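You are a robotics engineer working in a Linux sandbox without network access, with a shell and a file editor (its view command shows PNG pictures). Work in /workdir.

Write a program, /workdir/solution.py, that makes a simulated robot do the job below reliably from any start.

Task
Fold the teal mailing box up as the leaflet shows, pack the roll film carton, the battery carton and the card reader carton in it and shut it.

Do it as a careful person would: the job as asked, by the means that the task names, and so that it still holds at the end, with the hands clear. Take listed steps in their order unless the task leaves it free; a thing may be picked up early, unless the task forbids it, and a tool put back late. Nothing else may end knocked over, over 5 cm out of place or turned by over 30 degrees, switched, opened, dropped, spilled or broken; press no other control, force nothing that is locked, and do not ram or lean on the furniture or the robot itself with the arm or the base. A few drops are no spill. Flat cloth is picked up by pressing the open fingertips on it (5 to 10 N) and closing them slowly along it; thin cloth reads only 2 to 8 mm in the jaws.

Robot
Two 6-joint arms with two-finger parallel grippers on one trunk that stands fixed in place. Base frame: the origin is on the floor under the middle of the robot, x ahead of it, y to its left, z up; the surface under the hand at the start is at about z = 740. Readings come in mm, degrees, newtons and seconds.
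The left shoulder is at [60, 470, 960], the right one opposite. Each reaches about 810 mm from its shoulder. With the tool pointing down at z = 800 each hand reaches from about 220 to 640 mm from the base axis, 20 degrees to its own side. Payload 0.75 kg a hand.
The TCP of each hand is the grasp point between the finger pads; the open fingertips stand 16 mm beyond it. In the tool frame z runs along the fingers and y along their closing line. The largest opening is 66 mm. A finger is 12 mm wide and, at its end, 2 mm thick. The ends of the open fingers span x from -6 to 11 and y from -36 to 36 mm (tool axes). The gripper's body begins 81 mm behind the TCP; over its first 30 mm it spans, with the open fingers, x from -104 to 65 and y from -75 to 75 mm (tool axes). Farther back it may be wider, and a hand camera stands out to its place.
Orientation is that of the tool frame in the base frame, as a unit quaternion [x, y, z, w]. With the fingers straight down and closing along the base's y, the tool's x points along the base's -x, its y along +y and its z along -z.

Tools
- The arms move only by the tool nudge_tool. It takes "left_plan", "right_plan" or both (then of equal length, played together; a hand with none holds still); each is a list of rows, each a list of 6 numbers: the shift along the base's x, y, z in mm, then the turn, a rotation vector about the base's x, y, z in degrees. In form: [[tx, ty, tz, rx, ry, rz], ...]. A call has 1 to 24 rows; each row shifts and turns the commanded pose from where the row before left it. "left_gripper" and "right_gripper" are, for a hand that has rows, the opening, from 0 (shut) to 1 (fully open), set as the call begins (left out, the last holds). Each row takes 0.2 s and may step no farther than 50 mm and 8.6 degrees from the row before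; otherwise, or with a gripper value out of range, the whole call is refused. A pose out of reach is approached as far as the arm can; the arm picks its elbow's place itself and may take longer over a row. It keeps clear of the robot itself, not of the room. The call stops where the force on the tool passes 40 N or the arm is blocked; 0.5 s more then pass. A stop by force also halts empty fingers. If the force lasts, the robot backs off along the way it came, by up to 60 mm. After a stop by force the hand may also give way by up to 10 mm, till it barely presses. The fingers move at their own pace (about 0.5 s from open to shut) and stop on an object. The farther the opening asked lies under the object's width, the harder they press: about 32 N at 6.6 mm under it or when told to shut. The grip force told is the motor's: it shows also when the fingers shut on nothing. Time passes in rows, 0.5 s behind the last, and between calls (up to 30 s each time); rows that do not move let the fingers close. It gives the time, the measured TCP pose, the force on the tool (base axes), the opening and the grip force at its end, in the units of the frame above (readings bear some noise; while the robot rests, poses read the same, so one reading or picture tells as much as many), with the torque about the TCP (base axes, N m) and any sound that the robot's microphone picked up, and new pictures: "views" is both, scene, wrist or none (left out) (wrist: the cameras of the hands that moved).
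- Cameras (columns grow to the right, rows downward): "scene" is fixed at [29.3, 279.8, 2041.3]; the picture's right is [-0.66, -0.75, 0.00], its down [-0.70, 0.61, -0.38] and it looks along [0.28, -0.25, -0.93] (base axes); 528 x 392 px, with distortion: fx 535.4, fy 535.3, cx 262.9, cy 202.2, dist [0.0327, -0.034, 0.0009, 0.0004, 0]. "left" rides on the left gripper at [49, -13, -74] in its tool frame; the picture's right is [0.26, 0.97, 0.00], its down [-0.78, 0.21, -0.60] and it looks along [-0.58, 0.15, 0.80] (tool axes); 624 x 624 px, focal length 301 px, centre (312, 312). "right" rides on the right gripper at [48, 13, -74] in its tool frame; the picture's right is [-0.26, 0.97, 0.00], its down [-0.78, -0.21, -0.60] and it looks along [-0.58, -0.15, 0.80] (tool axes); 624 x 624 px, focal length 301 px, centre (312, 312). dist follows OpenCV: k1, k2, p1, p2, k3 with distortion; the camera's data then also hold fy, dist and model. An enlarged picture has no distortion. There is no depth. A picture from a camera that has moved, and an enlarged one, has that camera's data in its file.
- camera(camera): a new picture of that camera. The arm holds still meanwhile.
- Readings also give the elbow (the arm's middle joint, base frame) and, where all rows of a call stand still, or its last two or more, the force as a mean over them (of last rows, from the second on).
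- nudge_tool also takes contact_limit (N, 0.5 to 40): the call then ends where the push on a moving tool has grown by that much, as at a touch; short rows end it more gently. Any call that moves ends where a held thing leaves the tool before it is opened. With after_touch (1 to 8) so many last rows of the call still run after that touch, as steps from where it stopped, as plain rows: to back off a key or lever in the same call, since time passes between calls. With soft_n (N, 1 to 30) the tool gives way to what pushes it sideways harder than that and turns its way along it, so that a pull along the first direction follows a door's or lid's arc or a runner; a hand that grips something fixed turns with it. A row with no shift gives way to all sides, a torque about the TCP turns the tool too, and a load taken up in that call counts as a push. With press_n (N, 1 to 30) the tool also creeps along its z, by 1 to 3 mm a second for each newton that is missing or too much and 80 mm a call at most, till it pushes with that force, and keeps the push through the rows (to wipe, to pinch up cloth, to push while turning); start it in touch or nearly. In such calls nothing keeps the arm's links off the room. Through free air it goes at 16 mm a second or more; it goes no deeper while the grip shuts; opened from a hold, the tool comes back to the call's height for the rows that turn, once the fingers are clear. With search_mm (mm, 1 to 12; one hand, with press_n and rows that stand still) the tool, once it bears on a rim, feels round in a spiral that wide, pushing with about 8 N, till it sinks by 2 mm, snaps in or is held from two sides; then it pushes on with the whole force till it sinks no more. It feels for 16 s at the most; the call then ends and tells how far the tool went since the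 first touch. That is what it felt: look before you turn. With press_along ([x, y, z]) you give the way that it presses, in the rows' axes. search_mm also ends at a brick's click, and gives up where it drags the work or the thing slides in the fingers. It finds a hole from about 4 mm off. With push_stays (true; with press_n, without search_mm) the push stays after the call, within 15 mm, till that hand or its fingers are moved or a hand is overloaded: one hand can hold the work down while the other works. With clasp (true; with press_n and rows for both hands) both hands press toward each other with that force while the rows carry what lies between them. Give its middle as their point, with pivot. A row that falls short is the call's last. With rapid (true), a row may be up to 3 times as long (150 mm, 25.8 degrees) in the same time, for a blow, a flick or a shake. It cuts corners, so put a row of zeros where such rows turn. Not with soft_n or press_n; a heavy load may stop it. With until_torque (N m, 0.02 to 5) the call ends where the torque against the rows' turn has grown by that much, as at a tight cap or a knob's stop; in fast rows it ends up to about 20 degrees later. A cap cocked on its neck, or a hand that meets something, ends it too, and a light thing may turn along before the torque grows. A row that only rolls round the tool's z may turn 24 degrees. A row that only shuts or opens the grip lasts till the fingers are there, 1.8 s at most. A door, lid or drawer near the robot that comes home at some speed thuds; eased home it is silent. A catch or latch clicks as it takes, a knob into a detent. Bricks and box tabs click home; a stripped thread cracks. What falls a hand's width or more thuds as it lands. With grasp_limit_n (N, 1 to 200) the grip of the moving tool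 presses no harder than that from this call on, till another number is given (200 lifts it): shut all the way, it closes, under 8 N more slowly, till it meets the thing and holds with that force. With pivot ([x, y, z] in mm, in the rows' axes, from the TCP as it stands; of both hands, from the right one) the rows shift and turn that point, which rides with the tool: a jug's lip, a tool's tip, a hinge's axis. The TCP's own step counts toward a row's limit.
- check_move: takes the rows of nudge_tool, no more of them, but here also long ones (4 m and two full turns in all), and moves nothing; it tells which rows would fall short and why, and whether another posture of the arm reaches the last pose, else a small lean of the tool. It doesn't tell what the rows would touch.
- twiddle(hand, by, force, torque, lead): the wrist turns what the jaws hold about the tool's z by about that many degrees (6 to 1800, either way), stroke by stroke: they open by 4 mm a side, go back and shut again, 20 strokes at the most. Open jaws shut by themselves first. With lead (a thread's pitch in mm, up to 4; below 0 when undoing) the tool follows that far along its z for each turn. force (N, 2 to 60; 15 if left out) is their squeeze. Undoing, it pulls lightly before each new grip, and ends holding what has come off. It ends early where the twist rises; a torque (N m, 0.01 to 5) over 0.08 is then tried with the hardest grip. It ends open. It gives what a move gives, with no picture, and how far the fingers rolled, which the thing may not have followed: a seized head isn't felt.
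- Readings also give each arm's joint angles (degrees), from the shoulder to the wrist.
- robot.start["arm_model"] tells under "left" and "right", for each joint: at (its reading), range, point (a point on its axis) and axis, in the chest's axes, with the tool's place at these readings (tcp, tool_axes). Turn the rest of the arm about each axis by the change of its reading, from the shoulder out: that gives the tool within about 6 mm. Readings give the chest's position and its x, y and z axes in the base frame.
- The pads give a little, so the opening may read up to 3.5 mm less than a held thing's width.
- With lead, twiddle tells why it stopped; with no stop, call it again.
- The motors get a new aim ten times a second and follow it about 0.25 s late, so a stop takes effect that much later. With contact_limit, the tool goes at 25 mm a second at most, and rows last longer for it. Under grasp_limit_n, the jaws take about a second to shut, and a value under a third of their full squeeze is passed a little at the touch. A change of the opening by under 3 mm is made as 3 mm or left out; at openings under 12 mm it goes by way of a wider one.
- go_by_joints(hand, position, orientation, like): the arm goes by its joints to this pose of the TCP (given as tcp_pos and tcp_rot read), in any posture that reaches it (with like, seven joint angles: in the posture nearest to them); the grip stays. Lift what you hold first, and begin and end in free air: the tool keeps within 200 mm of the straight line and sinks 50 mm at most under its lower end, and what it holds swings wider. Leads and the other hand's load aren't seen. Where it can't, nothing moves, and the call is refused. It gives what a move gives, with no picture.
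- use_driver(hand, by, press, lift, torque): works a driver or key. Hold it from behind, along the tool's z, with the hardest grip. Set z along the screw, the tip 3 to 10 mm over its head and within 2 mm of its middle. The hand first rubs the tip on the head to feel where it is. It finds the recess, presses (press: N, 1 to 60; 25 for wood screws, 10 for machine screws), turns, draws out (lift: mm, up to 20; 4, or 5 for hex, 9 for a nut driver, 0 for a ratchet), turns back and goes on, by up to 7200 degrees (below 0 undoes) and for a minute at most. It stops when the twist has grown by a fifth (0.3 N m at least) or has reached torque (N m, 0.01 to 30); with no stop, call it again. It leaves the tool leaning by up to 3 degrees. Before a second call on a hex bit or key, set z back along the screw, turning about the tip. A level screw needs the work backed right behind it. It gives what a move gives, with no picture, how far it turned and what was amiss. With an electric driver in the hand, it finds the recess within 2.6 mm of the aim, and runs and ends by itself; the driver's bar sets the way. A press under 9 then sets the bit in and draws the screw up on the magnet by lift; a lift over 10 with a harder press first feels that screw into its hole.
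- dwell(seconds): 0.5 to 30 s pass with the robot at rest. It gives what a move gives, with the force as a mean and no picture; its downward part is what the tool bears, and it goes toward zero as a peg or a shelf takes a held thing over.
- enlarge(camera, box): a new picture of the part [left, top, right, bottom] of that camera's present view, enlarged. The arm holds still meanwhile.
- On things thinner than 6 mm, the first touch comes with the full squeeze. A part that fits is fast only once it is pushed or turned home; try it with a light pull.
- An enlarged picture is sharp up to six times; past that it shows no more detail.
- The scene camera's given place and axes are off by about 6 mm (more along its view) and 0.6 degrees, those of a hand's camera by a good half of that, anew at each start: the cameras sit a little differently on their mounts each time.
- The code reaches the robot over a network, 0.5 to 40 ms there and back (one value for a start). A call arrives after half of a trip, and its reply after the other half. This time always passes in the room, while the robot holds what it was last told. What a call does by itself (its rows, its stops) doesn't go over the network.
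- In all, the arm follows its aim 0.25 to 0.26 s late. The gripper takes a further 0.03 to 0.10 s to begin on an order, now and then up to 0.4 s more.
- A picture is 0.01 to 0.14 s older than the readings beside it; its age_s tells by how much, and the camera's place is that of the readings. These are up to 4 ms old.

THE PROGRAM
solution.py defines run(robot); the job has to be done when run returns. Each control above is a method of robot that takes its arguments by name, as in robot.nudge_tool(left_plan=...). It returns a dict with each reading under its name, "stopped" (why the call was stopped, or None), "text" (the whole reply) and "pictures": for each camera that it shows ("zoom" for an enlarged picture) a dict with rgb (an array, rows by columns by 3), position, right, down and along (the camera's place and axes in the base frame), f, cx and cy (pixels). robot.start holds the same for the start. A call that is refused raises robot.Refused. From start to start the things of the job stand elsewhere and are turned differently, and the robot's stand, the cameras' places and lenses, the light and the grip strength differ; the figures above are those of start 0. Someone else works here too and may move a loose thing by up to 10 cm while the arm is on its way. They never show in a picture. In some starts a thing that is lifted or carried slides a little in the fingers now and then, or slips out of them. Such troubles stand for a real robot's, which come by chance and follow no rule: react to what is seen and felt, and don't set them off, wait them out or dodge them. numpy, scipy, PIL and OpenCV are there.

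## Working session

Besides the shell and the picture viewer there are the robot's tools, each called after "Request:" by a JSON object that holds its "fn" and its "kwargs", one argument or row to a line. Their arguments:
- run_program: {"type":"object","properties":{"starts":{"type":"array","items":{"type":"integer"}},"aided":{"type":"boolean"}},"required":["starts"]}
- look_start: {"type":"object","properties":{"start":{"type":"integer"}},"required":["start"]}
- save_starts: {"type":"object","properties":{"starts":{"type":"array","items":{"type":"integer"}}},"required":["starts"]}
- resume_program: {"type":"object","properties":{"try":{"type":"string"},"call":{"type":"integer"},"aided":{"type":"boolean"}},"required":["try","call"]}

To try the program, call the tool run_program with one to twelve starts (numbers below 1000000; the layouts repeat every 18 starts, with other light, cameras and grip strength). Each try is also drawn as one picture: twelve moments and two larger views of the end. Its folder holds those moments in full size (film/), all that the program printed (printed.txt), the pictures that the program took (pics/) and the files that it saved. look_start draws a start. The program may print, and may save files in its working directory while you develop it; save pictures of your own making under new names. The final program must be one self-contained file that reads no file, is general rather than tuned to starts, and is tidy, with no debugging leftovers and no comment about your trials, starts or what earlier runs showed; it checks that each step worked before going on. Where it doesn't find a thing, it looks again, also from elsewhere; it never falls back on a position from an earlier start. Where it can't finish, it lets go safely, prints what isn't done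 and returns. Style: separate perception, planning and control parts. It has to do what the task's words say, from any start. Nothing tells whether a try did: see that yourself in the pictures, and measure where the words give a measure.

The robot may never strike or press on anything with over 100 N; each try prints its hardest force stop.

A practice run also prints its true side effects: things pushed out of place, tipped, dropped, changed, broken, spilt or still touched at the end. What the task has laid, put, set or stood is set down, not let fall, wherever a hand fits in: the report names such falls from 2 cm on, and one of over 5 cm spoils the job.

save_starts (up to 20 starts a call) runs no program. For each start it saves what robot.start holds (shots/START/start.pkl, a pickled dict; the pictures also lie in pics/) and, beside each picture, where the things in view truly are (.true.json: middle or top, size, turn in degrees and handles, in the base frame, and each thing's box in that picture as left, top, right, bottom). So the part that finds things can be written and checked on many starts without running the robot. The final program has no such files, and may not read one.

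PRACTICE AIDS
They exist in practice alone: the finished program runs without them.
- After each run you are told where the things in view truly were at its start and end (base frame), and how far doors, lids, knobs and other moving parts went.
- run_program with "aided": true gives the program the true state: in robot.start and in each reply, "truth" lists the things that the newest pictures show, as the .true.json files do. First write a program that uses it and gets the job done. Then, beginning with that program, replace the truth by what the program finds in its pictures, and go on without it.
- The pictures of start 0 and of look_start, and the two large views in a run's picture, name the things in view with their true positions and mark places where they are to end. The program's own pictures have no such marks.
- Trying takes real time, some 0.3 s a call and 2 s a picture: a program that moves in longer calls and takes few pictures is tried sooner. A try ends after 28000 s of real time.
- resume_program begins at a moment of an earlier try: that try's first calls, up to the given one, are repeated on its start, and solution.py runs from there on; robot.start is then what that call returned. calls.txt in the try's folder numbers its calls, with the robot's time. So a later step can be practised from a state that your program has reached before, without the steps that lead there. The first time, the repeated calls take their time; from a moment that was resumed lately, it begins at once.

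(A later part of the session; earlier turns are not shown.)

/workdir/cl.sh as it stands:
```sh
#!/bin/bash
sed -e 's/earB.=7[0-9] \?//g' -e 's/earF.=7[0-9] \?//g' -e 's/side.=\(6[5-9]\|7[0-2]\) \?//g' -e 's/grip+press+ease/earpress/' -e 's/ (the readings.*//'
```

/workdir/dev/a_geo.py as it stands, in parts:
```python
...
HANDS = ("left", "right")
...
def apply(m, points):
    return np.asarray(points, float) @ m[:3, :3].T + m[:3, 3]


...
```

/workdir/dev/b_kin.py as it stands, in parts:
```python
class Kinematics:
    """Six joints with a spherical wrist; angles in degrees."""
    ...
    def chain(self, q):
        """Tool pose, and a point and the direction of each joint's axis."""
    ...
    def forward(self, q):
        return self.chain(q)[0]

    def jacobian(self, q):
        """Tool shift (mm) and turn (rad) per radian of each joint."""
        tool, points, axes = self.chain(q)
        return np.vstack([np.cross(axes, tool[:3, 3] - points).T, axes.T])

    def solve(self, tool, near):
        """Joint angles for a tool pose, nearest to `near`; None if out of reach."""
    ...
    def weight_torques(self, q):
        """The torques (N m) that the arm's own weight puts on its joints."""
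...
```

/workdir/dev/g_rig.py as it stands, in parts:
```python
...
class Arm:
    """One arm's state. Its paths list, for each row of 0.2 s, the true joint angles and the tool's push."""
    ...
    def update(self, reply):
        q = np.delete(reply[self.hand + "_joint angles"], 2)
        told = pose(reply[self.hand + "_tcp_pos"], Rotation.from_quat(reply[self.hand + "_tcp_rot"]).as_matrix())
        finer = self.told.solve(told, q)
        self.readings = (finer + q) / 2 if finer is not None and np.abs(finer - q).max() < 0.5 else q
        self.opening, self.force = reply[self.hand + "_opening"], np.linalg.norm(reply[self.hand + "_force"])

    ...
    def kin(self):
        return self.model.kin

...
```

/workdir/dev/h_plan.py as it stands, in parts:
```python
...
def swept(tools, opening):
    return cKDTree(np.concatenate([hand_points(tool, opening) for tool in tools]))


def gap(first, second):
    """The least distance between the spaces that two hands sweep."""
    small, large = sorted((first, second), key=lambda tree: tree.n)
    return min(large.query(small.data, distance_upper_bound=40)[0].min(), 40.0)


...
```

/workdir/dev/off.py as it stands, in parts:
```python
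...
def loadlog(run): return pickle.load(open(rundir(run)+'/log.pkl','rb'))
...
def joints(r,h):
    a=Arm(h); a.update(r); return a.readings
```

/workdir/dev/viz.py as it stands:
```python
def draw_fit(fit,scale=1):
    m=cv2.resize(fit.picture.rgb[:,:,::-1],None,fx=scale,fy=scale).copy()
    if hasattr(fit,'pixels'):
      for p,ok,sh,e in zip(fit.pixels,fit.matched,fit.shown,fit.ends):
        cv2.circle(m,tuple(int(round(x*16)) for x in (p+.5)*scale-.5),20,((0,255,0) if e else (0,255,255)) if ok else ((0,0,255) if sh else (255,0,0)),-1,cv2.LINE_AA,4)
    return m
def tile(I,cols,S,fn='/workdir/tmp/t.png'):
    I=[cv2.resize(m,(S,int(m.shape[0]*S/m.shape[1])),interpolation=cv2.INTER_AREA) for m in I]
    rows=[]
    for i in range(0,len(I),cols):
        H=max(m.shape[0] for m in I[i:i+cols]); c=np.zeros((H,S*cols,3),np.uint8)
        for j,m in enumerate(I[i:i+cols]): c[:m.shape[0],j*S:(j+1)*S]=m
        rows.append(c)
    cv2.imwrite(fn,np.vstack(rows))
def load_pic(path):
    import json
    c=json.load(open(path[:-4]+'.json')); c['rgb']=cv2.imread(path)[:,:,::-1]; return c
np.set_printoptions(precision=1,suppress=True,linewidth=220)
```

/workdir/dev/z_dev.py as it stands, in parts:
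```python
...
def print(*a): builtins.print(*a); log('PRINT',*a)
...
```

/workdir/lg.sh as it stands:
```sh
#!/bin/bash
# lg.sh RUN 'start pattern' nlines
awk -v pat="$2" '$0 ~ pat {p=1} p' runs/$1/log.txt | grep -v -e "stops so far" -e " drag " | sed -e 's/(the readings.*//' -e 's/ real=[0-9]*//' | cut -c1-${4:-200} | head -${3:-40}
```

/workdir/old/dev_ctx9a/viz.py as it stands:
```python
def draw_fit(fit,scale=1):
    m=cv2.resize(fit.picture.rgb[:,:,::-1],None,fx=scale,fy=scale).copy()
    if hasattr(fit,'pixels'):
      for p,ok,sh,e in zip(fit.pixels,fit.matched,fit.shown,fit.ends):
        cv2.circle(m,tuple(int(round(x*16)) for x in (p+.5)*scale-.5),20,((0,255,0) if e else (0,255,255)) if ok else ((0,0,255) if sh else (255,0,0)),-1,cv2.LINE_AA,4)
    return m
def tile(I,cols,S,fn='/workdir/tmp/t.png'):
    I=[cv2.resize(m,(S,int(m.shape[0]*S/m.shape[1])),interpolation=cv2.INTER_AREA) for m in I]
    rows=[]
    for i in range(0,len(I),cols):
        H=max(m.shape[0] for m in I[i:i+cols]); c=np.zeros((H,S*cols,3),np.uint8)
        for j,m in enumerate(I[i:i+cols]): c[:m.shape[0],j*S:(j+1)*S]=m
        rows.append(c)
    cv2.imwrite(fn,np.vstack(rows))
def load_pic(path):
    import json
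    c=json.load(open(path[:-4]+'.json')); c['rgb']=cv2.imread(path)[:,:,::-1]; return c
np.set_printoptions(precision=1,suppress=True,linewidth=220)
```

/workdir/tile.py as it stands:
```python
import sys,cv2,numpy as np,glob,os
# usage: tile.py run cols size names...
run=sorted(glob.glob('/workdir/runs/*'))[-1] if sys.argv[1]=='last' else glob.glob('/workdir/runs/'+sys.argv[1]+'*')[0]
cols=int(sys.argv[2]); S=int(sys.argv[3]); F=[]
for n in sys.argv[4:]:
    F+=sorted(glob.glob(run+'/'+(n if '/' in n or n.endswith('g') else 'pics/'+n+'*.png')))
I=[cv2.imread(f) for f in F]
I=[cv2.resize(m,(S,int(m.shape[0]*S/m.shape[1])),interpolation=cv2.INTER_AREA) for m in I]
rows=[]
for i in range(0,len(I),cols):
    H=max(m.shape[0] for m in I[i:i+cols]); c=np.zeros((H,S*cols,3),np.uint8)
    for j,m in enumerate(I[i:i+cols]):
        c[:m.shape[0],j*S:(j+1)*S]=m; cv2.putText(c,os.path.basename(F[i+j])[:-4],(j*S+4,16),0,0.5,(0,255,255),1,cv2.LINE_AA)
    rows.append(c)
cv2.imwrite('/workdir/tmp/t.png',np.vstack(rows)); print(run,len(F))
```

```bash
cd /workdir && for s in 10 1 3 0 7 15; do echo "=== $s"; ./lg.sh 053_start$s 'locking the inner' 200 230 | ./cl.sh | awk '/ pinch /{p=1} p' | head -12; done
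```

```text
=== 10
  #296 pinch R[33 -60 33] e[1 7 13] F[-3 -9 5] o30.2 T 309 114 -5 front=89 inner=114 earFL=90 earFR=90 sideR=84 top=24
  #298 lean_on R[32 -67 28] e[0 1 8] F[3 3 10] o16.3 T 309 115 -5 front=90 inner=122 earFL=90 sideL=87 earFR=90 sideR=87 top=41
  #301 !! left hand out of reach, approached as far as the arm can: row 3 (row 3: the arm would meet the other arm; short by 17.0 mm and 0.0 degrees)
PRINT While locking the inner wall: a move was cut short: a pose was out of reach
  #302  R[31 -69 25] e[-1 0 0] F[-3 -7 1] o30.7 T 308 106 -6 front=88 inner=102 earFL=89 sideL=87 earFR=89 sideR=87 top=45
  #308 astray 1.00
  #308 fit 0.00 as 1.00 box [311.5 117.5] -6.1 front=90 top=50 inner=115 sideL=88 earFL=90 sideR=88 earFR=90 earBR=22 | T 443 -350 -18/9 front=50 inner=69 sideL=74 sideR=73 top=32
  #308 astray 1.00
  #310 astray 0.92
  #310 fit 0.02 as 0.92 box [ 428.4 -190.2] -66.0 front=90 top=50 inner=115 sideL=86 earFL=90 sideR=88 earFR=90 | T 443 -350 -18/9 front=50 inner=69 sideL=74 sideR=73 top=32
  #310 astray 0.92
  #312 astray 0.60
=== 1
  #294 pinch R[35 -51 49] e[3 16 29] F[-3 -7 14] o39.8 T 312 121 -6 front=90 inner=105 earFL=101 earFR=90 sideR=80
  #296 lean_on R[36 -58 46] e[3 9 26] F[4 8 22] o26.5 T 312 121 -6 front=90 inner=112 earFL=90 sideL=82 earFR=90 sideR=82 top=11
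  #299 press L[-56 -67 62] e[-1 1 2] F[2 1 21] o0.0 T 312 121 -6/1 front=90 inner=124 earFL=90 sideL=87 earFR=90 sideR=87 top=39
  #300 press_harder L[-56 -67 61] e[-1 1 1] F[2 -4 31] o0.0 T 312 121 -6/1 front=90 inner=123 earFL=90 sideL=87 earFR=90 sideR=87 top=47
  #301 !! left hand out of reach, approached as far as the arm can: row 1 (row 1: the arm would meet the robot's body; short by 3.0 mm and 0.0 degrees)
  #301 press_harder L[-56 -65 60] e[-1 3 0] F[-2 5 25] o0.0 T 312 121 -6/1 front=90 inner=120 earFL=90 sideL=88 earFR=90 sideR=88 top=57
PRINT While locking the inner wall: a move was cut short: a pose was out of reach
  #302  R[32 -71 14] e[-4 -5 -15] F[-1 -3 3] o31.5 T 312 121 -6 front=90 inner=98 earFL=90 sideL=88 earFR=90 sideR=88 top=73
  #308 astray 0.92
  #308 fit 0.06 as 0.92 box [312.8 119.2] -7.2 front=-9 top=11 inner=38 sideL=88 sideR=93 earFR=90 | T 362 73 -13 
  #308 astray 0.92
  #310 fit 0.88 as 0.02 box [363.   69.1] -13.3 front=52 top=41 inner=63 sideL=75 earFL=91 sideR=76 earFR=90 | T 362 73 -13 
=== 3
  #269 pinch R[33 -57 35] e[1 10 15] F[-3 -5 6] o33.4 T 309 114 -7 front=90 inner=113 earFL=90 earFR=90 sideR=83 top=18
  #271 lean_on R[33 -63 32] e[1 5 12] F[2 5 12] o22.8 T 309 114 -7 front=90 inner=117 earFL=90 earFR=90 sideR=86 top=32
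  #273 !! left hand out of reach, approached as far as the arm can: row 1 (row 1: the arm would meet the other arm; short by 18.0 mm and 0.0 degrees)
PRINT While locking the inner wall: a move was cut short: a pose was out of reach
  #274  R[33 -69 25] e[-0 -0 -0] F[-4 -10 -0] o31.0 T 308 104 -8 front=88 inner=103 earFL=89 sideL=87 earFR=89 sideR=87 top=44
  #279 astray 1.00
  #279 fit 0.00 as 1.00 box [310.4 115. ] -7.6 front=90 top=85 inner=95 sideL=88 earFL=90 sideR=95 earFR=90 | T 297 -446 0/44 front=88 inner=98 earFL=89 sideL=86 earFR=89 sideR=86 top=41
  #279 astray 1.00
  #281 astray 0.95
  #281 fit 0.00 as 0.95 box [170. 400.] 52.4 front=90 top=50 inner=115 sideL=88 earFL=90 sideR=88 earFR=90 | T 296 -447 -1/43 front=88 inner=97 earFL=89 sideL=86 earFR=89 sideR=86 top=41
  #281 astray 0.95
PRINT Stopped: the left hand can't reach [  12.  502. 1046.]
=== 0
  #257 pinch R[34 -60 30] e[2 8 10] F[-5 -11 4] o27.5 T 317 114 -6 front=89 inner=114 earFL=90 earFR=90 sideR=85 top=28
  #259 lean_on R[35 -65 26] e[2 2 6] F[0 -3 12] o12.8 T 317 115 -6 front=90 inner=122 earFL=90 sideL=87 earFR=90 sideR=87 top=48
  #263 press L[-69 -67 59] e[-3 1 -1] F[-0 2 15] o0.0 T 317 115 -6/1 front=90 inner=119 earFL=90 sideL=88 earFR=90 sideR=88 top=61
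  #264 press_harder L[-69 -66 59] e[-3 2 -1] F[4 -7 25] o0.0 T 317 115 -6/1 front=90 inner=116 earFL=90 sideL=88 earFR=90 sideR=88 top=64
  #265 press_harder L[-69 -66 58] e[-3 2 -2] F[1 -1 27] o0.0 T 317 115 -6/1 front=90 inner=109 earFL=90 sideL=88 earFR=90 sideR=88 top=71
  #266 !! heard: click, click
  #266 lean_on R[34 -68 21] e[2 -1 1] F[-1 -3 10] o9.0 T 317 115 -6/1 front=90 inner=97 earFL=90 sideL=89 earFR=90 sideR=89 top=84
  #267 lean_on R[32 -70 12] e[0 -3 -8] F[6 12 10] o9.2 T 318 113 -7 front=90 inner=93 earFL=90 sideL=89 earFR=90 sideR=89 top=88
  #268 lean_on R[30 -73 3] e[-3 -6 -17] F[6 15 15] o9.2 T 320 111 -9 front=90 inner=91 earFL=90 sideL=89 earFR=90 sideR=89 top=90
  #269 lean_on R[30 -73 3] e[-3 -6 -17] F[3 5 -5] o9.2 T 320 111 -9 front=90 inner=91 earFL=90 sideL=89 earFR=90 sideR=89 top=90
  #270 lean_on R[32 -67 17] e[0 0 -3] F[3 7 -6] o20.4 T 319 112 -8 front=90 inner=91 earFL=90 sideL=89 earFR=90 sideR=89 top=90
  #272 ease R[34 -66 16] e[1 1 -0] F[7 17 -4] o40.3 T 319 113 -8 front=90 inner=90 earFL=90 sideL=89 earFR=90 sideR=89 top=89
=== 7
  #256 pinch R[32 -53 38] e[-0 15 18] F[-1 -1 6] o36.8 T 314 120 -6 front=90 inner=110 earFL=90 earFR=90 sideR=82 top=13
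  #258 lean_on R[31 -60 35] e[-2 8 15] F[-1 1 14] o28.2 T 313 118 -7 front=90 inner=118 earFL=90 earFR=90 sideR=84 top=18
  #261 press L[-68 -66 60] e[-2 2 0] F[1 -2 20] o0.0 T 313 118 -7 front=90 inner=121 earFL=90 sideL=88 earFR=90 sideR=88 top=58
  #262 press_harder L[-68 -66 60] e[-2 2 0] F[3 -3 24] o0.0 T 313 118 -7/1 front=90 inner=120 earFL=90 sideL=88 earFR=90 sideR=88 top=60
  #263 press_harder L[-68 -66 60] e[-2 2 -0] F[4 -7 30] o0.0 T 313 118 -7/1 front=90 inner=118 earFL=90 sideL=88 earFR=90 sideR=88 top=62
  #264 !! heard: click, click
  #264 lean_on R[31 -69 20] e[-2 -1 0] F[-0 -3 10] o9.2 T 313 118 -7 front=90 inner=100 earFL=90 sideL=89 earFR=90 sideR=89 top=80
  #265 lean_on R[30 -69 16] e[-2 -1 -4] F[5 12 15] o9.8 T 313 118 -7 front=90 inner=98 earFL=90 sideL=89 earFR=90 sideR=89 top=83
  #266 lean_on R[29 -70 9] e[-4 -3 -10] F[5 12 15] o9.5 T 313 117 -7 front=90 inner=94 earFL=90 sideL=89 earFR=90 sideR=89 top=87
  #267 lean_on R[28 -71 9] e[-5 -4 -11] F[-2 -7 -4] o9.2 T 314 116 -8/1 front=90 inner=91 earFL=90 sideL=89 earFR=90 sideR=89 top=89
  #268 lean_on R[29 -65 16] e[-3 2 -3] F[-1 -4 -6] o20.5 T 313 117 -8 front=90 inner=91 earFL=90 sideL=89 earFR=90 sideR=89 top=90
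  #270 ease R[32 -66 15] e[-1 1 -1] F[7 14 -5] o40.2 T 313 119 -7 front=90 inner=91 earFL=90 sideL=89 earFR=90 sideR=89 top=88
=== 15
  #372 pinch R[35 -57 35] e[3 10 16] F[-2 -7 6] o33.6 T 322 108 -8 front=90 inner=113 earFL=90 earFR=90 sideR=83 top=17
  #374 lean_on R[35 -63 32] e[3 5 13] F[-1 -4 14] o24.8 T 322 108 -8 front=90 inner=117 earFL=90 earFR=90 sideR=85 top=29
  #377 press L[-67 -68 59] e[-1 -0 -1] F[4 -5 20] o0.0 T 322 109 -8 front=90 inner=119 earFL=90 sideL=88 earFR=90 sideR=88 top=60
  #378 press_harder L[-67 -68 59] e[-1 0 -1] F[2 -2 23] o0.0 T 322 109 -8 front=90 inner=117 earFL=90 sideL=88 earFR=90 sideR=88 top=63
  #379 press_harder L[-67 -67 58] e[-1 1 -2] F[3 -3 26] o0.0 T 322 109 -8 front=90 inner=110 earFL=90 sideL=88 earFR=90 sideR=88 top=70
  #380 !! heard: click, click
  #380 lean_on R[34 -69 21] e[2 -1 1] F[-3 -9 12] o9.2 T 322 109 -8 front=90 inner=99 earFL=90 sideL=89 earFR=90 sideR=89 top=81
  #381 lean_on R[33 -70 13] e[0 -2 -7] F[-1 -5 12] o9.7 T 322 108 -9 front=90 inner=96 earFL=90 sideL=89 earFR=90 sideR=89 top=84
  #382 lean_on R[30 -74 4] e[-2 -6 -16] F[5 12 13] o9.4 T 324 105 -11 front=90 inner=93 earFL=90 sideL=89 earFR=90 sideR=89 top=87
  #383 lean_on R[30 -74 5] e[-2 -6 -14] F[-6 -14 -6] o9.2 T 324 106 -11/1 front=90 inner=92 earFL=90 sideL=89 earFR=90 sideR=89 top=89
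  #384 lean_on R[33 -68 17] e[0 -0 -3] F[2 4 -7] o20.6 T 323 106 -11 front=90 inner=92 earFL=90 sideL=89 earFR=90 sideR=89 top=89
  #386 ease R[33 -68 14] e[1 -0 -2] F[7 16 -5] o40.3 T 322 108 -9 front=90 inner=92 earFL=90 sideL=89 earFR=90 sideR=89 top=88
```

```bash
cd /workdir && cat dev/off.py; grep -l "meet the other arm" runs/*/log.txt runs/*/printed.txt 2>/dev/null; grep -h "would meet" runs/*/log.txt | sed -e 's/.*row [0-9]*: //' | cut -c1-100 | sort | uniq -c; ls runs | tail -20
```

```text
import glob,time,pickle,sys
exec(''.join(open(f).read() for f in sorted(glob.glob('/workdir/dev/[a-y]_*.py'))+['/workdir/dev/viz.py']))
def rundir(run): return '/workdir/runs/'+run if __import__('os').path.isdir('/workdir/runs/'+run) else sorted(glob.glob('/workdir/runs/'+('' if run=='last' else run)+'*'))[-1]
def loadlog(run): return pickle.load(open(rundir(run)+'/log.pkl','rb'))
def pic(p):
    p=dict(p); p['rgb']=cv2.imdecode(p['rgb'],1); return Picture(p)
def meas(r,h): return pose(r[h+'_tcp_pos'],Rotation.from_quat(r[h+'_tcp_rot']).as_matrix())
def joints(r,h):
    a=Arm(h); a.update(r); return a.readings
runs/053_start10/log.txt
runs/053_start3/log.txt
runs/003_start5/printed.txt
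      1 the arm would meet the other arm; short by 17.0 mm and 0.0 degrees)
      1 the arm would meet the other arm; short by 18.0 mm and 0.0 degrees)
      1 the arm would meet the robot's body; short by 10.0 mm and 3.0 degrees)
      2 the arm would meet the robot's body; short by 121.0 mm and 0.0 degrees; no clear posture reaches the
      2 the arm would meet the robot's body; short by 133.0 mm and 0.0 degrees; no clear posture reaches the
      2 the arm would meet the robot's body; short by 149.0 mm and 0.0 degrees; no clear posture reaches the
      2 the arm would meet the robot's body; short by 151.0 mm and 0.0 degrees; no clear posture reaches the
      2 the arm would meet the robot's body; short by 158.0 mm and 0.0 degrees; no clear posture reaches the
      1 the arm would meet the robot's body; short by 29.0 mm and 3.0 degrees)
      1 the arm would meet the robot's body; short by 3.0 mm and 0.0 degrees)
      1 the arm would meet the robot's body; short by 4.0 mm and 0.0 degrees)
      1 the arm would meet the robot's body; short by 8.0 mm and 2.0 degrees)
050_start4
050_start7
051_start0
051_start1
051_start10
051_start15
051_start3
051_start5
052_start0
052_start1
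052_start10
052_start15
052_start3
052_start5
053_start0
053_start1
053_start10
053_start15
053_start3
053_start7
```

```bash
cd /workdir && python3 tile.py 053_start10 3 500 'film/*0[6-9]*' 2>&1 | tail -2; ls runs/053_start10 runs/053_start10/film | head -40
```

```text
/workdir/runs/053_start10 4
runs/053_start10:
calls.txt
ck
film
film.png
fits
log.pkl
log.txt
pics
printed.txt
solution.py

runs/053_start10/film:
00_0s.png
01_24s.png
02_70s.png
03_99s.png
04_124s.png
05_184s.png
06_236s.png
07_335s.png
08_421s.png
09_529s.png
10_733s.png
11_763s.png
```

```bash
cd /workdir && cat > tmp/a1.py <<'EOF'
exec(open('dev/off.py').read())
np.set_printoptions(precision=1,suppress=True,linewidth=200)
def seg(a,b,n=12): return np.linspace(a,b,n)
def parts(kin,q):
    tool,p,ax=kin.chain(q)
    return dict(upper=seg(p[1],p[2]),fore=seg(p[2],p[3]),wrist=seg(p[3],apply(tool,(0,0,-100))),rail=seg(apply(tool,(0,-76,-87)),apply(tool,(0,76,-87))),
      d405=seg(apply(tool,(-110,0,-115)),apply(tool,(-40,0,-115))),cam=seg(apply(tool,(20,0,-80)),apply(tool,(63,0,-80))),fing=seg(apply(tool,(0,0,-80)),apply(tool,(0,0,16))))
for run,ns in (('053_start10',(299,300,301)),('053_start3',(272,273)),('053_start0',(260,261,262,263,264,265,266,267,268)),('053_start7',(259,260,261,264,266)),('053_start15',(375,376,377,380,382)),('053_start1',(297,298,299))):
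    L=loadlog(run)
    for n in ns:
        name,kw,r,st=L[n-1]
        K={h:Kinematics(h) for h in HANDS}
        q={h:joints(r,h) for h in HANDS}
        s={h:st[h][0] for h in HANDS}
        out=[]
        for Q in (q,s):
            P={h:parts(K[h],Q[h]) for h in HANDS}
            d=sorted((np.linalg.norm(P['left'][a][:,None]-P['right'][b],axis=2).min(),a,b) for a in P['left'] for b in P['right'])
            out.append(' '.join(f'{a}-{b}:{x:.0f}' for x,a,b in d[:3]))
            out.append('gap %.0f'%gap(swept([K['left'].forward(Q['left'])],0),swept([K['right'].forward(Q['right'])],int(r['right_opening']))))
        print(run,n,name,len(kw.get('left_plan',[])),'meas',out[0],out[1],'| sent',out[2],out[3], 'L',r['left_tcp_pos'],q['left'].round())
EOF
python3 tmp/a1.py
```

```text
053_start10 299 nudge_tool 24 meas rail-rail:144 cam-rail:155 fing-rail:164 gap 40 | sent rail-rail:145 cam-rail:155 fing-rail:160 gap 40 L [283.7, 267.5, 846.6] [ 33.   5. 130.  19.  47.  79.]
053_start10 300 nudge_tool 24 meas rail-rail:94 fing-cam:98 rail-wrist:99 gap 40 | sent fing-cam:94 rail-wrist:97 rail-fore:100 gap 38 L [235.0, 139.0, 854.7] [ 66.  13. 115. -11.  49. -23.]
053_start10 301 nudge_tool 4 meas rail-wrist:44 fing-cam:44 rail-fore:52 gap 12 | sent rail-wrist:35 fing-cam:38 rail-fore:58 gap 10 L [235.6, 74.6, 854.5] [ 70.  23. 100. -11.  55. -20.]
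053_start3 272 nudge_tool 24 meas rail-fore:52 fing-cam:54 rail-wrist:58 gap 16 | sent rail-fore:56 fing-cam:60 rail-wrist:63 gap 20 L [234.3, 50.5, 916.0] [ 72.  20.  92. -13.  64. -24.]
053_start3 273 nudge_tool 3 meas rail-fore:47 fing-cam:47 rail-wrist:52 gap 18 | sent fing-cam:43 rail-wrist:45 rail-fore:61 gap 16 L [234.0, 50.3, 905.7] [ 72.  21.  93. -13.  63. -24.]
053_start0 260 nudge_tool 24 meas rail-rail:149 cam-rail:159 fing-rail:171 gap 40 | sent rail-rail:150 cam-rail:157 fing-rail:163 gap 40 L [289.5, 268.4, 843.7] [ 33.   6. 130.  18.  45.  82.]
053_start0 261 nudge_tool 24 meas fing-cam:95 rail-rail:105 rail-wrist:108 gap 40 | sent fing-cam:88 rail-wrist:102 rail-fore:104 gap 40 L [236.2, 131.8, 855.5] [ 67.  13. 116. -12.  46. -18.]
053_start0 262 nudge_tool 4 meas rail-wrist:51 fing-cam:52 rail-cam:69 gap 23 | sent fing-cam:45 rail-wrist:46 rail-fore:61 gap 17 L [234.0, 50.4, 829.7] [ 72.  27.  98. -12.  50. -15.]
053_start0 263 nudge_tool 5 meas rail-wrist:51 fing-cam:54 rail-cam:55 gap 22 | sent rail-cam:46 rail-wrist:50 fing-cam:55 gap 21 L [234.1, 49.1, 815.4] [ 72.  29.  98. -13.  49. -14.]
053_start0 264 nudge_tool 1 meas rail-wrist:51 fing-cam:55 rail-cam:55 gap 22 | sent rail-cam:39 rail-wrist:52 fing-cam:58 gap 16 L [234.1, 49.1, 815.0] [ 72.  29.  98. -13.  49. -14.]
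053_start0 265 nudge_tool 1 meas rail-wrist:51 fing-cam:54 rail-cam:55 gap 22 | sent rail-cam:32 rail-wrist:53 rail-rail:58 gap 9 L [234.0, 49.4, 814.1] [ 72.  29.  98. -13.  48. -14.]
053_start0 266 nudge_tool 0 meas rail-wrist:51 fing-cam:54 rail-cam:55 gap 22 | sent rail-cam:38 rail-wrist:53 fing-cam:60 gap 13 L [233.8, 49.9, 812.9] [ 72.  29.  98. -12.  48. -14.]
053_start0 267 nudge_tool 0 meas rail-wrist:50 fing-cam:52 rail-cam:62 gap 22 | sent rail-cam:50 rail-wrist:53 fing-cam:58 gap 23 L [233.7, 50.3, 812.4] [ 72.  29.  98. -12.  48. -14.]
053_start0 268 nudge_tool 0 meas fing-cam:49 rail-wrist:49 rail-fore:68 gap 20 | sent rail-wrist:53 fing-cam:56 rail-cam:62 gap 21 L [233.8, 50.7, 812.0] [ 72.  29.  98. -12.  48. -14.]
053_start7 259 nudge_tool 24 meas fing-cam:47 rail-fore:56 rail-wrist:56 gap 15 | sent fing-cam:55 rail-fore:61 rail-wrist:64 gap 20 L [241.0, 58.6, 915.8] [ 71.  20.  92. -13.  65. -24.]
053_start7 260 nudge_tool 3 meas fing-cam:41 rail-wrist:43 rail-cam:63 gap 17 | sent fing-cam:39 rail-wrist:43 rail-fore:61 gap 16 L [239.5, 59.0, 830.0] [ 71.  27.  98. -14.  52. -22.]
053_start7 261 nudge_tool 5 meas rail-wrist:42 fing-cam:44 rail-cam:51 gap 16 | sent rail-cam:40 rail-wrist:45 fing-cam:49 gap 18 L [239.4, 58.3, 816.1] [ 71.  29.  99. -15.  50. -20.]
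053_start7 264 nudge_tool 0 meas rail-wrist:42 fing-cam:44 rail-cam:50 gap 16 | sent rail-cam:31 rail-wrist:47 fing-cam:54 gap 8 L [239.7, 60.0, 813.9] [ 71.  29.  99. -15.  50. -20.]
053_start7 266 nudge_tool 0 meas fing-cam:41 rail-wrist:42 rail-cam:60 gap 16 | sent rail-wrist:48 fing-cam:50 rail-cam:54 gap 19 L [239.4, 60.7, 813.3] [ 71.  29.  99. -15.  50. -20.]
053_start15 375 nudge_tool 24 meas rail-fore:54 rail-wrist:56 fing-cam:58 gap 16 | sent rail-fore:55 rail-wrist:59 fing-cam:61 gap 14 L [237.6, 45.2, 914.9] [ 70.  20.  92.  -7.  62. -27.]
053_start15 376 nudge_tool 3 meas rail-wrist:45 fing-cam:49 rail-cam:63 gap 18 | sent rail-wrist:42 fing-cam:44 rail-fore:62 gap 16 L [238.7, 45.3, 827.9] [ 70.  28.  98.  -9.  48. -24.]
053_start15 377 nudge_tool 5 meas rail-wrist:46 rail-cam:49 fing-cam:51 gap 20 | sent rail-cam:40 rail-wrist:46 fing-cam:53 gap 15 L [238.3, 45.8, 813.9] [ 70.  29.  98.  -9.  46. -23.]
053_start15 380 nudge_tool 0 meas rail-wrist:45 rail-cam:49 fing-cam:50 gap 19 | sent rail-cam:32 rail-wrist:49 rail-rail:53 gap 8 L [238.2, 47.3, 811.3] [ 70.  29.  98.  -9.  46. -23.]
053_start15 382 nudge_tool 0 meas rail-wrist:44 fing-cam:46 rail-cam:65 gap 16 | sent rail-wrist:49 fing-cam:55 rail-cam:56 gap 21 L [237.8, 47.3, 810.8] [ 70.  29.  98.  -9.  46. -23.]
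053_start1 297 nudge_tool 24 meas fing-cam:53 rail-wrist:74 rail-fore:82 gap 30 | sent fing-cam:38 rail-wrist:70 rail-fore:70 gap 26 L [245.1, 85.3, 852.2] [ 71.  16. 114. -25.  36. 147.]
053_start1 298 nudge_tool 2 meas fing-cam:53 rail-cam:59 rail-wrist:69 gap 22 | sent fing-cam:40 rail-wrist:65 rail-fore:73 gap 19 L [243.9, 61.1, 826.8] [ 72.  23. 110. -26.  35. 150.]
053_start1 299 nudge_tool 5 meas rail-cam:54 fing-cam:54 rail-wrist:68 gap 22 | sent rail-cam:50 fing-cam:56 rail-wrist:66 gap 21 L [244.6, 58.2, 817.0] [ 72.  24. 110. -28.  33. 151.]
```

```bash
cd /workdir && for s in 0 1 3 7 10 15; do echo "=== $s"; grep -A8 -e "== .*lifting the right side" -e "== .*lifting the right wing" runs/053_start$s/log.txt | grep -e " press " -e " pinch " -e " lift " -e "==" -e " back " | sed -e 's/ real=[0-9]*//' -e 's/front=.*top=[0-9]*//' -e 's/earB.=[0-9]* //g' -e 's/earF.=[0-9]* //g' | cut -c1-130; done
```

```text
=== 0
== #41 t=113 lifting the right side wall 1
  #44 press L[115 1 1] e[-0 2 -0] F[-0 -1 29] o62.8 T 315 153 4 
  #45 pinch L[112 2 1] e[2 2 -1] F[11 -7 10] o56.3 T 316 153 4 
  #46 lift L[103 0 18] e[-1 1 -3] F[1 -2 -6] o13.0 T 312 152 4 sideR=18
  #47 back L[117 0 26] e[-0 1 1] F[-8 8 2] o64.5 T 311 152 4 sideR=18
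== #50 t=134 folding the right side wall 1
== #286 t=690 lifting the right wing 1
  #289 press L[105 211 2] e[-2 2 -0] F[-3 3 23] o55.9 T 339 52 10 inner=92 sideL=89 sideR=89
  #290 pinch L[103 211 3] e[2 1 -0] F[7 -3 6] o41.4 T 336 51 10 inner=92 sideL=89 sideR=89
  #291 lift L[93 213 16] e[-3 3 -3] F[-2 2 -6] o0.0 T 336 54 10 inner=92 sideL=89 sideR=89
  #292 back L[109 210 25] e[-0 1 0] F[-6 7 2] o56.3 T 335 53 10 inner=92 sideL=89 sideR=89
== #295 t=710 folding the right wing 1
=== 1
== #33 t=93 lifting the right side wall 1
  #37 press L[115 1 2] e[-0 1 1] F[-1 2 26] o63.4 T 315 159 5 
  #38 pinch L[113 1 2] e[4 1 1] F[10 -6 10] o55.1 T 317 158 5 
  #39 lift L[101 1 19] e[-2 2 -2] F[-3 2 -5] o0.0 T 316 161 7 
  #40 back L[118 -1 26] e[0 -1 0] F[-6 8 2] o64.0 T 315 161 6 
== #44 t=119 sliding the box 0 (array([308., 155.]), 7)
== #55 t=146 lifting the right side wall 2
  #59 press L[114 2 2] e[-1 2 1] F[-8 7 26] o63.2 T 306 157 6 
  #60 pinch L[113 2 2] e[3 2 1] F[10 -6 10] o54.6 T 307 157 7 
  #61 lift L[102 2 19] e[-2 2 -2] F[-1 1 -5] o0.0 T 309 161 8 
  #62 back L[117 1 25] e[-1 1 -0] F[-7 9 3] o64.0 T 308 161 8 
== #66 t=172 lifting the right side wall 3
  #70 press L[114 -0 2] e[-1 0 1] F[2 -5 26] o63.4 T 308 161 8 
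  #71 pinch L[112 2 3] e[3 2 1] F[7 -5 8] o47.3 T 305 162 8 
  #72 lift L[102 -1 24] e[-1 -1 2] F[-2 2 -3] o24.4 T 302 161 8 sideR=19
  #73 back L[116 1 26] e[-1 1 0] F[-6 8 2] o64.5 T 300 161 8 sideR=19
== #77 t=198 folding the right side wall 1
=== 3
== #36 t=103 lifting the right side wall 1
  #39 press L[116 1 3] e[1 1 1] F[-2 3 24] o63.6 T 310 155 7 
  #40 pinch L[112 3 3] e[2 3 2] F[0 2 6] o43.0 T 302 155 7 
  #41 lift L[102 3 18] e[-1 3 -3] F[-1 0 -5] o0.0 T 302 157 8 
  #42 back L[118 0 25] e[0 0 0] F[-5 7 2] o63.6 T 300 157 8 
== #45 t=123 sliding the box 0 (array([308., 155.]), 7)
== #54 t=146 lifting the right side wall 2
  #57 press L[115 1 3] e[-0 2 1] F[-1 2 27] o63.4 T 308 156 8 
  #58 pinch L[114 2 3] e[4 2 1] F[11 -9 10] o52.8 T 308 155 8 
  #59 lift L[104 1 19] e[0 1 -3] F[-0 1 -5] o20.2 T 306 155 9 sideR=18
  #60 back L[118 0 26] e[1 1 0] F[-7 8 3] o64.3 T 303 154 8 sideR=17
== #63 t=166 folding the right side wall 1
=== 7
== #29 t=83 lifting the right side wall 1
  #32 press L[113 -0 2] e[-2 0 1] F[1 -4 29] o62.5 T 307 159 3 
  #33 pinch L[110 1 2] e[0 1 1] F[6 -3 7] o48.2 T 301 159 3 
  #34 lift L[103 -1 25] e[-0 -1 4] F[-2 2 -2] o17.0 T 299 159 2 sideR=20
  #35 back L[118 0 26] e[0 0 1] F[-6 6 2] o64.2 T 298 159 2 sideR=20
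== #38 t=103 folding the right side wall 1
== #284 t=655 lifting the right wing 1
  #287 press L[105 210 2] e[-1 3 1] F[-4 4 35] o54.8 T 337 58 10 sideL=89 sideR=89
  #288 pinch L[104 210 2] e[3 3 1] F[8 -4 16] o49.2 T 339 59 10 sideL=89 sideR=89
  #289 lift L[96 211 14] e[-2 5 -2] F[-2 0 -6] o0.0 T 340 63 11 sideL=89 sideR=89
  #290 back L[109 210 23] e[-0 3 -1] F[-5 5 3] o55.8 T 338 62 11 sideL=89 sideR=89
== #293 t=673 lifting the right wing 2
  #296 press L[107 203 3] e[-0 5 1] F[1 0 32] o54.5 T 338 62 11 sideL=89 sideR=89
  #297 pinch L[106 202 4] e[5 4 1] F[11 -5 11] o43.0 T 337 62 10 sideL=89 sideR=89
  #298 lift L[99 200 25] e[3 2 5] F[1 1 4] o30.0 T 334 60 10 sideL=89 wingR=46 sideR=89
  #299 back L[109 201 23] e[-0 4 -2] F[-5 6 2] o55.8 T 333 60 11 sideL=89 wingR=21 sideR=89
== #302 t=693 folding the right wing 1
=== 10
== #45 t=117 lifting the right side wall 1
  #48 press L[114 0 3] e[-1 1 2] F[-3 3 26] o63.6 T 311 155 9 
  #49 pinch L[112 1 3] e[2 2 1] F[9 -5 9] o53.8 T 311 154 10 
  #50 lift L[102 -1 23] e[-1 -1 1] F[-2 3 -3] o26.9 T 307 154 10 sideR=19
  #51 back L[118 -0 27] e[0 -0 2] F[-6 8 2] o63.4 T 305 153 10 sideR=19
== #54 t=137 folding the right side wall 1
=== 15
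== #122 t=286 lifting the right side wall 1
  #125 press L[114 -0 2] e[-1 -0 1] F[3 -2 31] o63.0 T 323 154 11 
  #126 pinch L[113 0 3] e[3 1 1] F[10 -8 10] o54.6 T 324 154 11 
  #127 lift L[101 2 17] e[-2 2 -4] F[-1 0 -5] o0.0 T 326 156 13 sideR=3
  #128 back L[117 -1 26] e[-0 -1 1] F[-6 7 2] o64.3 T 322 155 12 sideR=3
== #131 t=307 sliding the box 0 (array([308., 155.]), 7)
== #144 t=333 lifting the right side wall 2
  #147 press L[114 -1 2] e[-1 -1 1] F[-2 1 28] o63.2 T 316 152 9 sideR=3
  #148 pinch L[113 -1 3] e[4 -0 1] F[8 -6 11] o55.0 T 317 152 9 sideR=3
  #149 lift L[107 -3 28] e[3 -2 7] F[-1 -0 4] o34.0 T 312 151 9 sideR=49
  #150 back L[117 -1 24] e[-1 -1 -2] F[-6 8 2] o64.0 T 311 151 9 sideR=22
== #153 t=355 folding the right side wall 1
== #400 t=929 lifting the right wing 1
  #403 press L[106 209 2] e[-1 2 1] F[-3 2 39] o54.6 T 340 49 9 inner=93 sideL=89 sideR=89
  #404 pinch L[105 209 3] e[4 2 1] F[6 -0 15] o48.9 T 342 50 9 inner=93 sideL=89 sideR=89
  #405 lift L[95 209 12] e[-3 3 -5] F[-1 -1 -6] o0.0 T 343 53 9 inner=93 sideL=89 sideR=89
  #406 back L[109 208 22] e[-0 1 -3] F[-7 4 2] o55.6 T 340 50 10 inner=93 sideL=89 sideR=89
== #409 t=949 folding the right wing 1
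== #442 t=1029 lifting the right wing 2
  #445 press L[107 195 2] e[0 0 1] F[-0 -1 37] o55.2 T 339 49 10 inner=93 sideL=89 sideR=89
  #446 pinch L[104 195 3] e[3 0 1] F[7 -3 16] o48.7 T 341 49 10 inner=93 sideL=89 sideR=89
  #447 lift L[94 197 13] e[-2 2 -6] F[-2 0 -6] o0.0 T 342 54 10 inner=93 sideL=89 sideR=89
  #448 back L[109 196 22] e[-1 2 -3] F[-6 5 3] o55.6 T 339 50 11 inner=93 sideL=89 sideR=89
== #451 t=1049 folding the right wing 4
```

```bash
cd /workdir && for s in 0 3 7 15; do echo "=== $s"; grep -A8 -e "== .*lifting the left side" -e "== .*lifting the left wing" -e "== .*lifting the inner" -e "== .*lifting the lid" runs/053_start$s/log.txt | grep -e " press " -e " pinch " -e " lift " -e "== .*lifting"  | sed -e 's/ real=[0-9]*//' -e 's/front=.*top=[0-9]*//' -e 's/earB.=[0-9]* //g' -e 's/earF.=[0-9]* //g' | ./cl.sh | cut -c1-130; done; ./lg.sh 053_start0 '#292' 40 150 | grep -e fit -e == | ./cl.sh
```

```text
=== 0
== #84 t=213 lifting the left side wall 1
  #87 press L[-117 4 3] e[-2 2 0] F[3 -4 31] o63.6 T 392 155 8 
  #88 pinch L[-116 4 2] e[-6 1 -0] F[-9 8 25] o52.7 T 388 154 8 
  #89 lift L[-104 3 22] e[-0 0 -1] F[8 -11 -4] o50.4 T 393 157 9 sideL=44 
== #184 t=460 lifting the inner wall 1
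  #188 press L[-1 -159 1] e[-1 0 0] F[1 -2 26] o62.4 T 325 168 1 
  #189 pinch L[-2 -155 2] e[-2 -2 0] F[3 -7 9] o52.7 T 325 168 1 
  #190 lift L[1 -147 23] e[0 1 2] F[-1 2 -2] o12.6 T 324 173 2 inner=16 
=== 3
== #85 t=219 lifting the left side wall 1
  #88 press L[-115 -20 3] e[-0 3 0] F[1 2 28] o63.8 T 385 155 9 
  #89 pinch L[-116 -21 3] e[-6 2 0] F[-7 7 25] o54.2 T 381 153 9 
  #90 lift L[-103 -20 19] e[1 2 -3] F[8 -11 -5] o26.4 T 386 156 11 sideL=19 
== #185 t=464 lifting the inner wall 1
  #188 press L[-2 -159 3] e[1 0 1] F[-0 2 25] o62.2 T 320 168 1 
  #189 pinch L[-3 -155 3] e[-1 -1 0] F[8 -14 11] o54.2 T 319 169 1 
  #190 lift L[-2 -148 27] e[1 -1 5] F[-1 2 -1] o24.7 T 318 175 1 inner=18 
=== 7
== #73 t=182 lifting the left side wall 1
  #76 press L[-115 4 4] e[-0 2 1] F[3 2 28] o63.0 T 389 163 8 
  #77 pinch L[-117 4 3] e[-7 1 1] F[-10 10 28] o54.2 T 384 162 8 
  #78 lift L[-104 5 20] e[-1 3 -2] F[2 -3 -4] o17.0 T 390 163 9 sideL=18 
== #187 t=457 lifting the inner wall 1
  #190 press L[-1 -156 3] e[-2 3 1] F[0 1 31] o61.5 T 320 173 2 
  #191 pinch L[-2 -154 3] e[-2 -1 1] F[4 -10 11] o54.0 T 320 173 2 
  #192 lift L[0 -147 26] e[0 1 6] F[-2 1 4] o37.0 T 318 180 3 inner=40 top=6
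== #323 t=743 lifting the left wing 1
  #326 press L[-110 212 4] e[-3 2 1] F[-1 1 36] o56.0 T 344 68 -18 sideL=89 wingR=91 sideR=89
  #327 pinch L[-112 212 3] e[-10 2 1] F[-4 0 5] o52.2 T 343 70 -17 sideL=89 wingR=91 sideR=89
== #333 t=757 lifting the left wing 2
  #336 press L[-108 210 3] e[-1 0 1] F[2 -1 35] o56.0 T 344 68 -18 sideL=89 wingR=91 sideR=89
  #337 pinch L[-106 210 3] e[-4 -0 1] F[-10 -1 32] o47.0 T 343 69 -17 sideL=89 wingR=91 sideR=89
  #338 lift L[-94 209 22] e[2 -1 3] F[6 -2 -2] o18.0 T 351 66 -17 wingL=21 sideL=89 wingR=91 sideR=89
== #362 t=825 lifting the lid flap 1
  #365 press L[-1 283 2] e[-1 1 1] F[3 0 25] o54.2 T 332 49 0 wingL=91 wingR=91
  #366 pinch L[-1 281 2] e[-1 4 1] F[-6 9 27] o46.5 T 332 50 0 wingL=91 wingR=91 sideR=89
  #367 lift L[2 272 23] e[1 0 4] F[1 -0 6] o32.5 T 332 44 0 wingL=91 sideL=89 flap=46 wingR=91 sideR=89
=== 15
== #176 t=408 lifting the left side wall 1
  #179 press L[-116 3 3] e[-0 1 0] F[1 -1 27] o64.0 T 392 153 8 
  #180 pinch L[-114 2 3] e[-4 0 0] F[-8 8 26] o54.8 T 390 153 8 
  #181 lift L[-103 2 20] e[-0 -0 -2] F[7 -7 -5] o26.5 T 395 156 10 sideL=19 
== #300 t=712 lifting the inner wall 1
  #304 press L[-1 -158 2] e[-1 1 0] F[-3 9 30] o61.3 T 328 167 1 
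  #305 pinch L[-1 -157 2] e[-1 -3 0] F[5 -13 13] o52.5 T 329 166 1 
  #306 lift L[0 -148 23] e[0 -0 3] F[-2 2 -2] o27.1 T 328 170 1 inner=16 
  #295 fit 0.86 as 0.01 box [331.9  54.5] 10.8 front=87 top=96 inner=85 sideL=88 earFL=90 sideR=90 wingR=28 earFR=90 earBR=68 | T 335 53 10 
== #295 t=710 folding the right wing 1
  #306 fit 0.86 as 0.01 box [332.3  55.5] 10.7 front=87 top=96 inner=85 sideL=88 earFL=90 sideR=90 wingR=33 earFR=90 earBR=68 | T 335 54 10 
== #306 t=737 folding the right wing 2
  #317 fit 0.87 as 0.01 box [332.5  56.4] 10.7 front=87 top=96 inner=84 sideL=88 earFL=90 sideR=90 wingR=33 earFR=90 earBR=68 | T 335 55 10 
== #317 t=764 folding the right wing 3
  #328 fit 0.87 as 0.01 box [332.5  56.4] 10.7 front=87 top=97 inner=84 sideL=88 earFL=90 sideR=90 wingR=33 earFR=90 earBR=68 | T 335 55 10 
== #328 t=791 folding the right wing 4
  #339 fit 0.87 as 0.01 box [332.4  56.3] 10.7 front=87 top=97 inner=84 sideL=88 earFL=90 sideR=90 wingR=33 earFR=90 earBR=68 | T 335 55 10 
== #339 t=819 folding the right wing 5
  #350 fit 0.86 as 0.01 box [332.8  56.6] 10.7 front=87 top=97 inner=84 sideL=88 earFL=90 sideR=90 wingR=33 earFR=90 earBR=68 | T 335 55 10 
```

```bash
cd /workdir && cat > tmp/a2.py <<'EOF'
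exec(open('dev/off.py').read())
np.set_printoptions(precision=1,suppress=True,linewidth=200)
import re
rows=[]
for s in (0,3,7,15):
    L=loadlog(f'053_start{s}')
    for n,(name,kw,r,st) in enumerate(L,1):
        if name!='nudge_tool' or r['stopped']: continue
        for h in HANDS:
            if h+'_plan' not in kw: continue
            F=np.array(r[h+'_force'])
            if np.linalg.norm(F)<22: continue
            a=Arm(h); a.update(r); sent,wanted,heading,_=st[h]
            load=a.told.weight_torques(a.readings)
            J=a.told.jacobian(a.readings); J[:3]/=1000
            tau=(sent-a.readings+a.SAG*load+a.REST)/a.GIVE
            tau0=(sent-wanted+a.SAG*load+a.REST)/a.GIVE
            P=-np.linalg.solve(J.T,tau)[:3]; P0=-np.linalg.solve(J.T,tau0)[:3]
            rows.append((F,P,P0))
            if s==7: print(s,n,h,F,P,P0,'%.0f %.0f %.0f'%tuple(map(np.linalg.norm,(F,P,P0))))
R=np.array(rows); N=np.linalg.norm(R,axis=2)
print(len(R),(R[:,1]-R[:,0]).mean(0),(R[:,1]-R[:,0]).std(0),(R[:,2]-R[:,0]).mean(0),(R[:,2]-R[:,0]).std(0))
print((N[:,1]-N[:,0]).mean(),(N[:,1]-N[:,0]).std(),(N[:,2]-N[:,0]).mean(),(N[:,2]-N[:,0]).std())
EOF
python3 tmp/a2.py | tail -45; grep -h -B1 "!! .*40 N\|!! stopped" runs/053_*/log.txt | cut -c1-170 | head -20
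```

```text
7 85 left [-0.1  1.3 22.7] [-22.9  19.   36. ] [ 0.4  1.4 31.8] 23 47 32
7 86 left [-0.6  1.6 29.7] [-24.5  20.1  43.1] [ 0.4  1.4 39.1] 30 53 39
7 89 right [-11.7 -18.7  11.2] [ -68.2 -103.2   19.9] [-32.3 -49.9  14.7] 25 125 61
7 96 left [ 2.3 -1.6 26.8] [-23.8  21.   34.8] [ 0.5  1.5 32.2] 27 47 32
7 97 left [-2.9  1.6 26. ] [-22.9  20.2  37.9] [ 0.5  1.5 35.2] 26 49 35
7 108 left [ 0.3  0.4 25.2] [-17.9  17.1  42.9] [ 0.5  1.5 40.2] 25 49 40
7 118 right [ 5.5  4.6 23.3] [ -9.  -10.   38.8] [-1.5 -2.4 36.9] 24 41 37
7 130 right [ 0.6 -0.8 25.4] [-4.2 -2.5 37.8] [-1.2 -2.4 36.9] 25 38 37
7 154 left [-2.6  2.3 24.9] [-21.4  22.2  38.5] [ 0.7  1.7 33.4] 25 49 33
7 155 left [-5.2  4.3 29.8] [-20.2  22.6  43.4] [ 0.7  1.7 38.3] 31 53 38
7 167 right [-0.7 -1.5 23.3] [ 5.3 11.3 36.7] [-0.8 -2.6 36.9] 23 39 37
7 179 right [ 9.9 13.5 23.3] [ 6.3 11.8 34.4] [-0.7 -2.6 37. ] 29 37 37
7 190 left [ 0.3  0.7 31.1] [-52.5  98.2  41.2] [ 0.9  0.6 35.5] 31 119 35
7 201 left [-1.8  2.6 26. ] [-10.   16.2  31.1] [ 0.2  1.7 25.2] 26 36 25
7 208 left [-0.1  2.  28.8] [-20.4  29.7  36.6] [ 0.7  1.7 33.3] 29 51 33
7 209 left [-2.1  4.5 29. ] [-21.5  29.   37.7] [ 0.7  1.6 34.5] 29 52 35
7 211 right [ -7.9 -25.3   8.5] [-16.  -47.5  15.9] [-11.  -39.   11.2] 28 53 42
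7 219 left [-1.5  1.3 22.8] [-14.   17.7  34.5] [-0.9  2.9 30.4] 23 41 31
7 220 left [-0.4  1.8 32.4] [-15.3  19.   41. ] [-0.8  2.9 37.6] 32 48 38
7 232 left [ 0.2  1.5 33.7] [-17.1  27.   42.9] [-0.7  2.9 38.8] 34 53 39
7 249 left [-1.2  1.4 22.8] [-12.3  15.3  32.2] [-1.1 -1.1 34.3] 23 38 34
7 250 left [-3.  -0.1 31.7] [-16.1  17.2  37.8] [-1.  -1.1 41.5] 32 45 42
7 262 left [ 2.4 -3.  24.5] [-6.8 25.7 36.1] [ 0.7  3.3 35.2] 25 45 35
7 263 left [ 3.  -7.5 30. ] [-8.4 30.1 43.4] [ 0.8  3.3 43.2] 31 53 43
7 287 left [-5.   3.3 35. ] [-23.4  17.2  41.9] [ 0.1  1.2 37.5] 36 51 37
7 296 left [ 0.6  0.6 32.4] [-23.5  22.3  41.2] [ 0.2  1.5 36.8] 32 52 37
7 307 right [ 8.5 14.5 26.4] [-5.6 -9.1 36.8] [-1.  -3.3 36.7] 31 38 37
7 309 left [ 3.5  1.3 28.8] [-11.6  16.   30.9] [-0.2  1.7 32.5] 29 37 33
7 326 left [-0.4  0.8 36.3] [-18.6  21.8  47. ] [ 0.5  2.1 39.7] 36 55 40
7 336 left [ 1.6 -1.9 35.2] [-1.5  3.4 44.4] [ 0.4  2.1 39.5] 35 45 40
7 337 left [-9.4  2.2 32.2] [-21.7  12.9  44.3] [-12.1   9.2  36.4] 34 51 39
7 346 right [-4.4 -5.9 24.8] [-5.8 -7.9 37.4] [-1.1 -3.2 36.7] 26 39 37
7 348 left [-3.2  1.3 22.5] [-17.5  15.1  35.7] [-1.5 -0.8 31.9] 23 42 32
7 365 left [ 3.4  0.2 25. ] [-10.4   5.9  41.5] [-1.7  2.5 36.9] 25 43 37
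7 366 left [-6.4  8.7 27. ] [-16.4  19.6  43.6] [-13.    8.7  36.9] 29 51 40
7 376 right [ 7.  10.3 23.7] [ 4.7  5.1 34.9] [-0.7 -2.5 36.9] 27 36 37
7 386 right [ 1.2  2.8 24.4] [-10.  -20.9  37.7] [-0.7 -2.9 37.1] 25 44 37
7 406 right [ 5.6  6.7 25.1] [ -4.3 -12.3  34.8] [-0.9 -2.8 37.1] 27 37 37
7 415 right [ 5.4  7.  22. ] [ -9.5 -20.   28.6] [-0.9 -2.9 28.9] 24 36 29
7 416 right [ 1.3  1.5 23.9] [ -8.4 -18.4  34.7] [-0.9 -3.  35.2] 24 40 35
7 431 right [-13.9 -12.3  29.1] [-11.3 -11.8  50.4] [-11.2  -9.5  15.4] 35 53 21
7 448 right [-15.2  -8.5  23.5] [-18.7 -13.9  36.9] [-15.3  -8.6  13.9] 29 44 22
7 465 right [-17.   -8.4  19.1] [-3.6 -4.1 25.4] [-21.9 -11.4  11.8] 27 26 27
146 [-10.4   2.1   9.9] [12.2 25.8  5.4] [-2.3 -4.   7.5] [5.7 9.9 5.4]
18.690063656578662 20.155093760624048 9.977263359939732 8.379257444485114
  #220 grip+lift+ease R[-26 -148 19] e[-1 -0 -2] F[-2 -7 4] o36.0 T 312 114 -7 inner=48 earBL=72 earFL=74 sideL=71 earBR=71 earFR=74 sideR=65
  #221 !! stopped in row 1 (left hand): the force on the tool passed its limit at 40 N (the readings are from after the stop); the commanded pose is now the measured one
--
  #326 press L[-110 212 4] e[-3 2 1] F[-1 1 36] o56.0 T 344 68 -18 earBL=73 earFL=90 sideL=89 earBR=72 wingR=91 sideR=89
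  #327 !! stopped in row 1 (left hand): the force on the tool passed its limit at 46 N (the readings are from after the stop); the commanded pose is now the measured one
--
  #487 tuck R[2 -37 68] e[1 -1 -0] F[7 8 -2] o50.0 T 333 49 1 back=90 front=90 inner=97 earBL=91 earFL=90 lid=77 flap=106 earBR=93 earFR=90 wingR=91 top=82
  #488 !! stopped in row 10 (right hand): the force on the tool passed its limit at 41 N (the readings are from after the stop); the commanded pose is now the measured on
```

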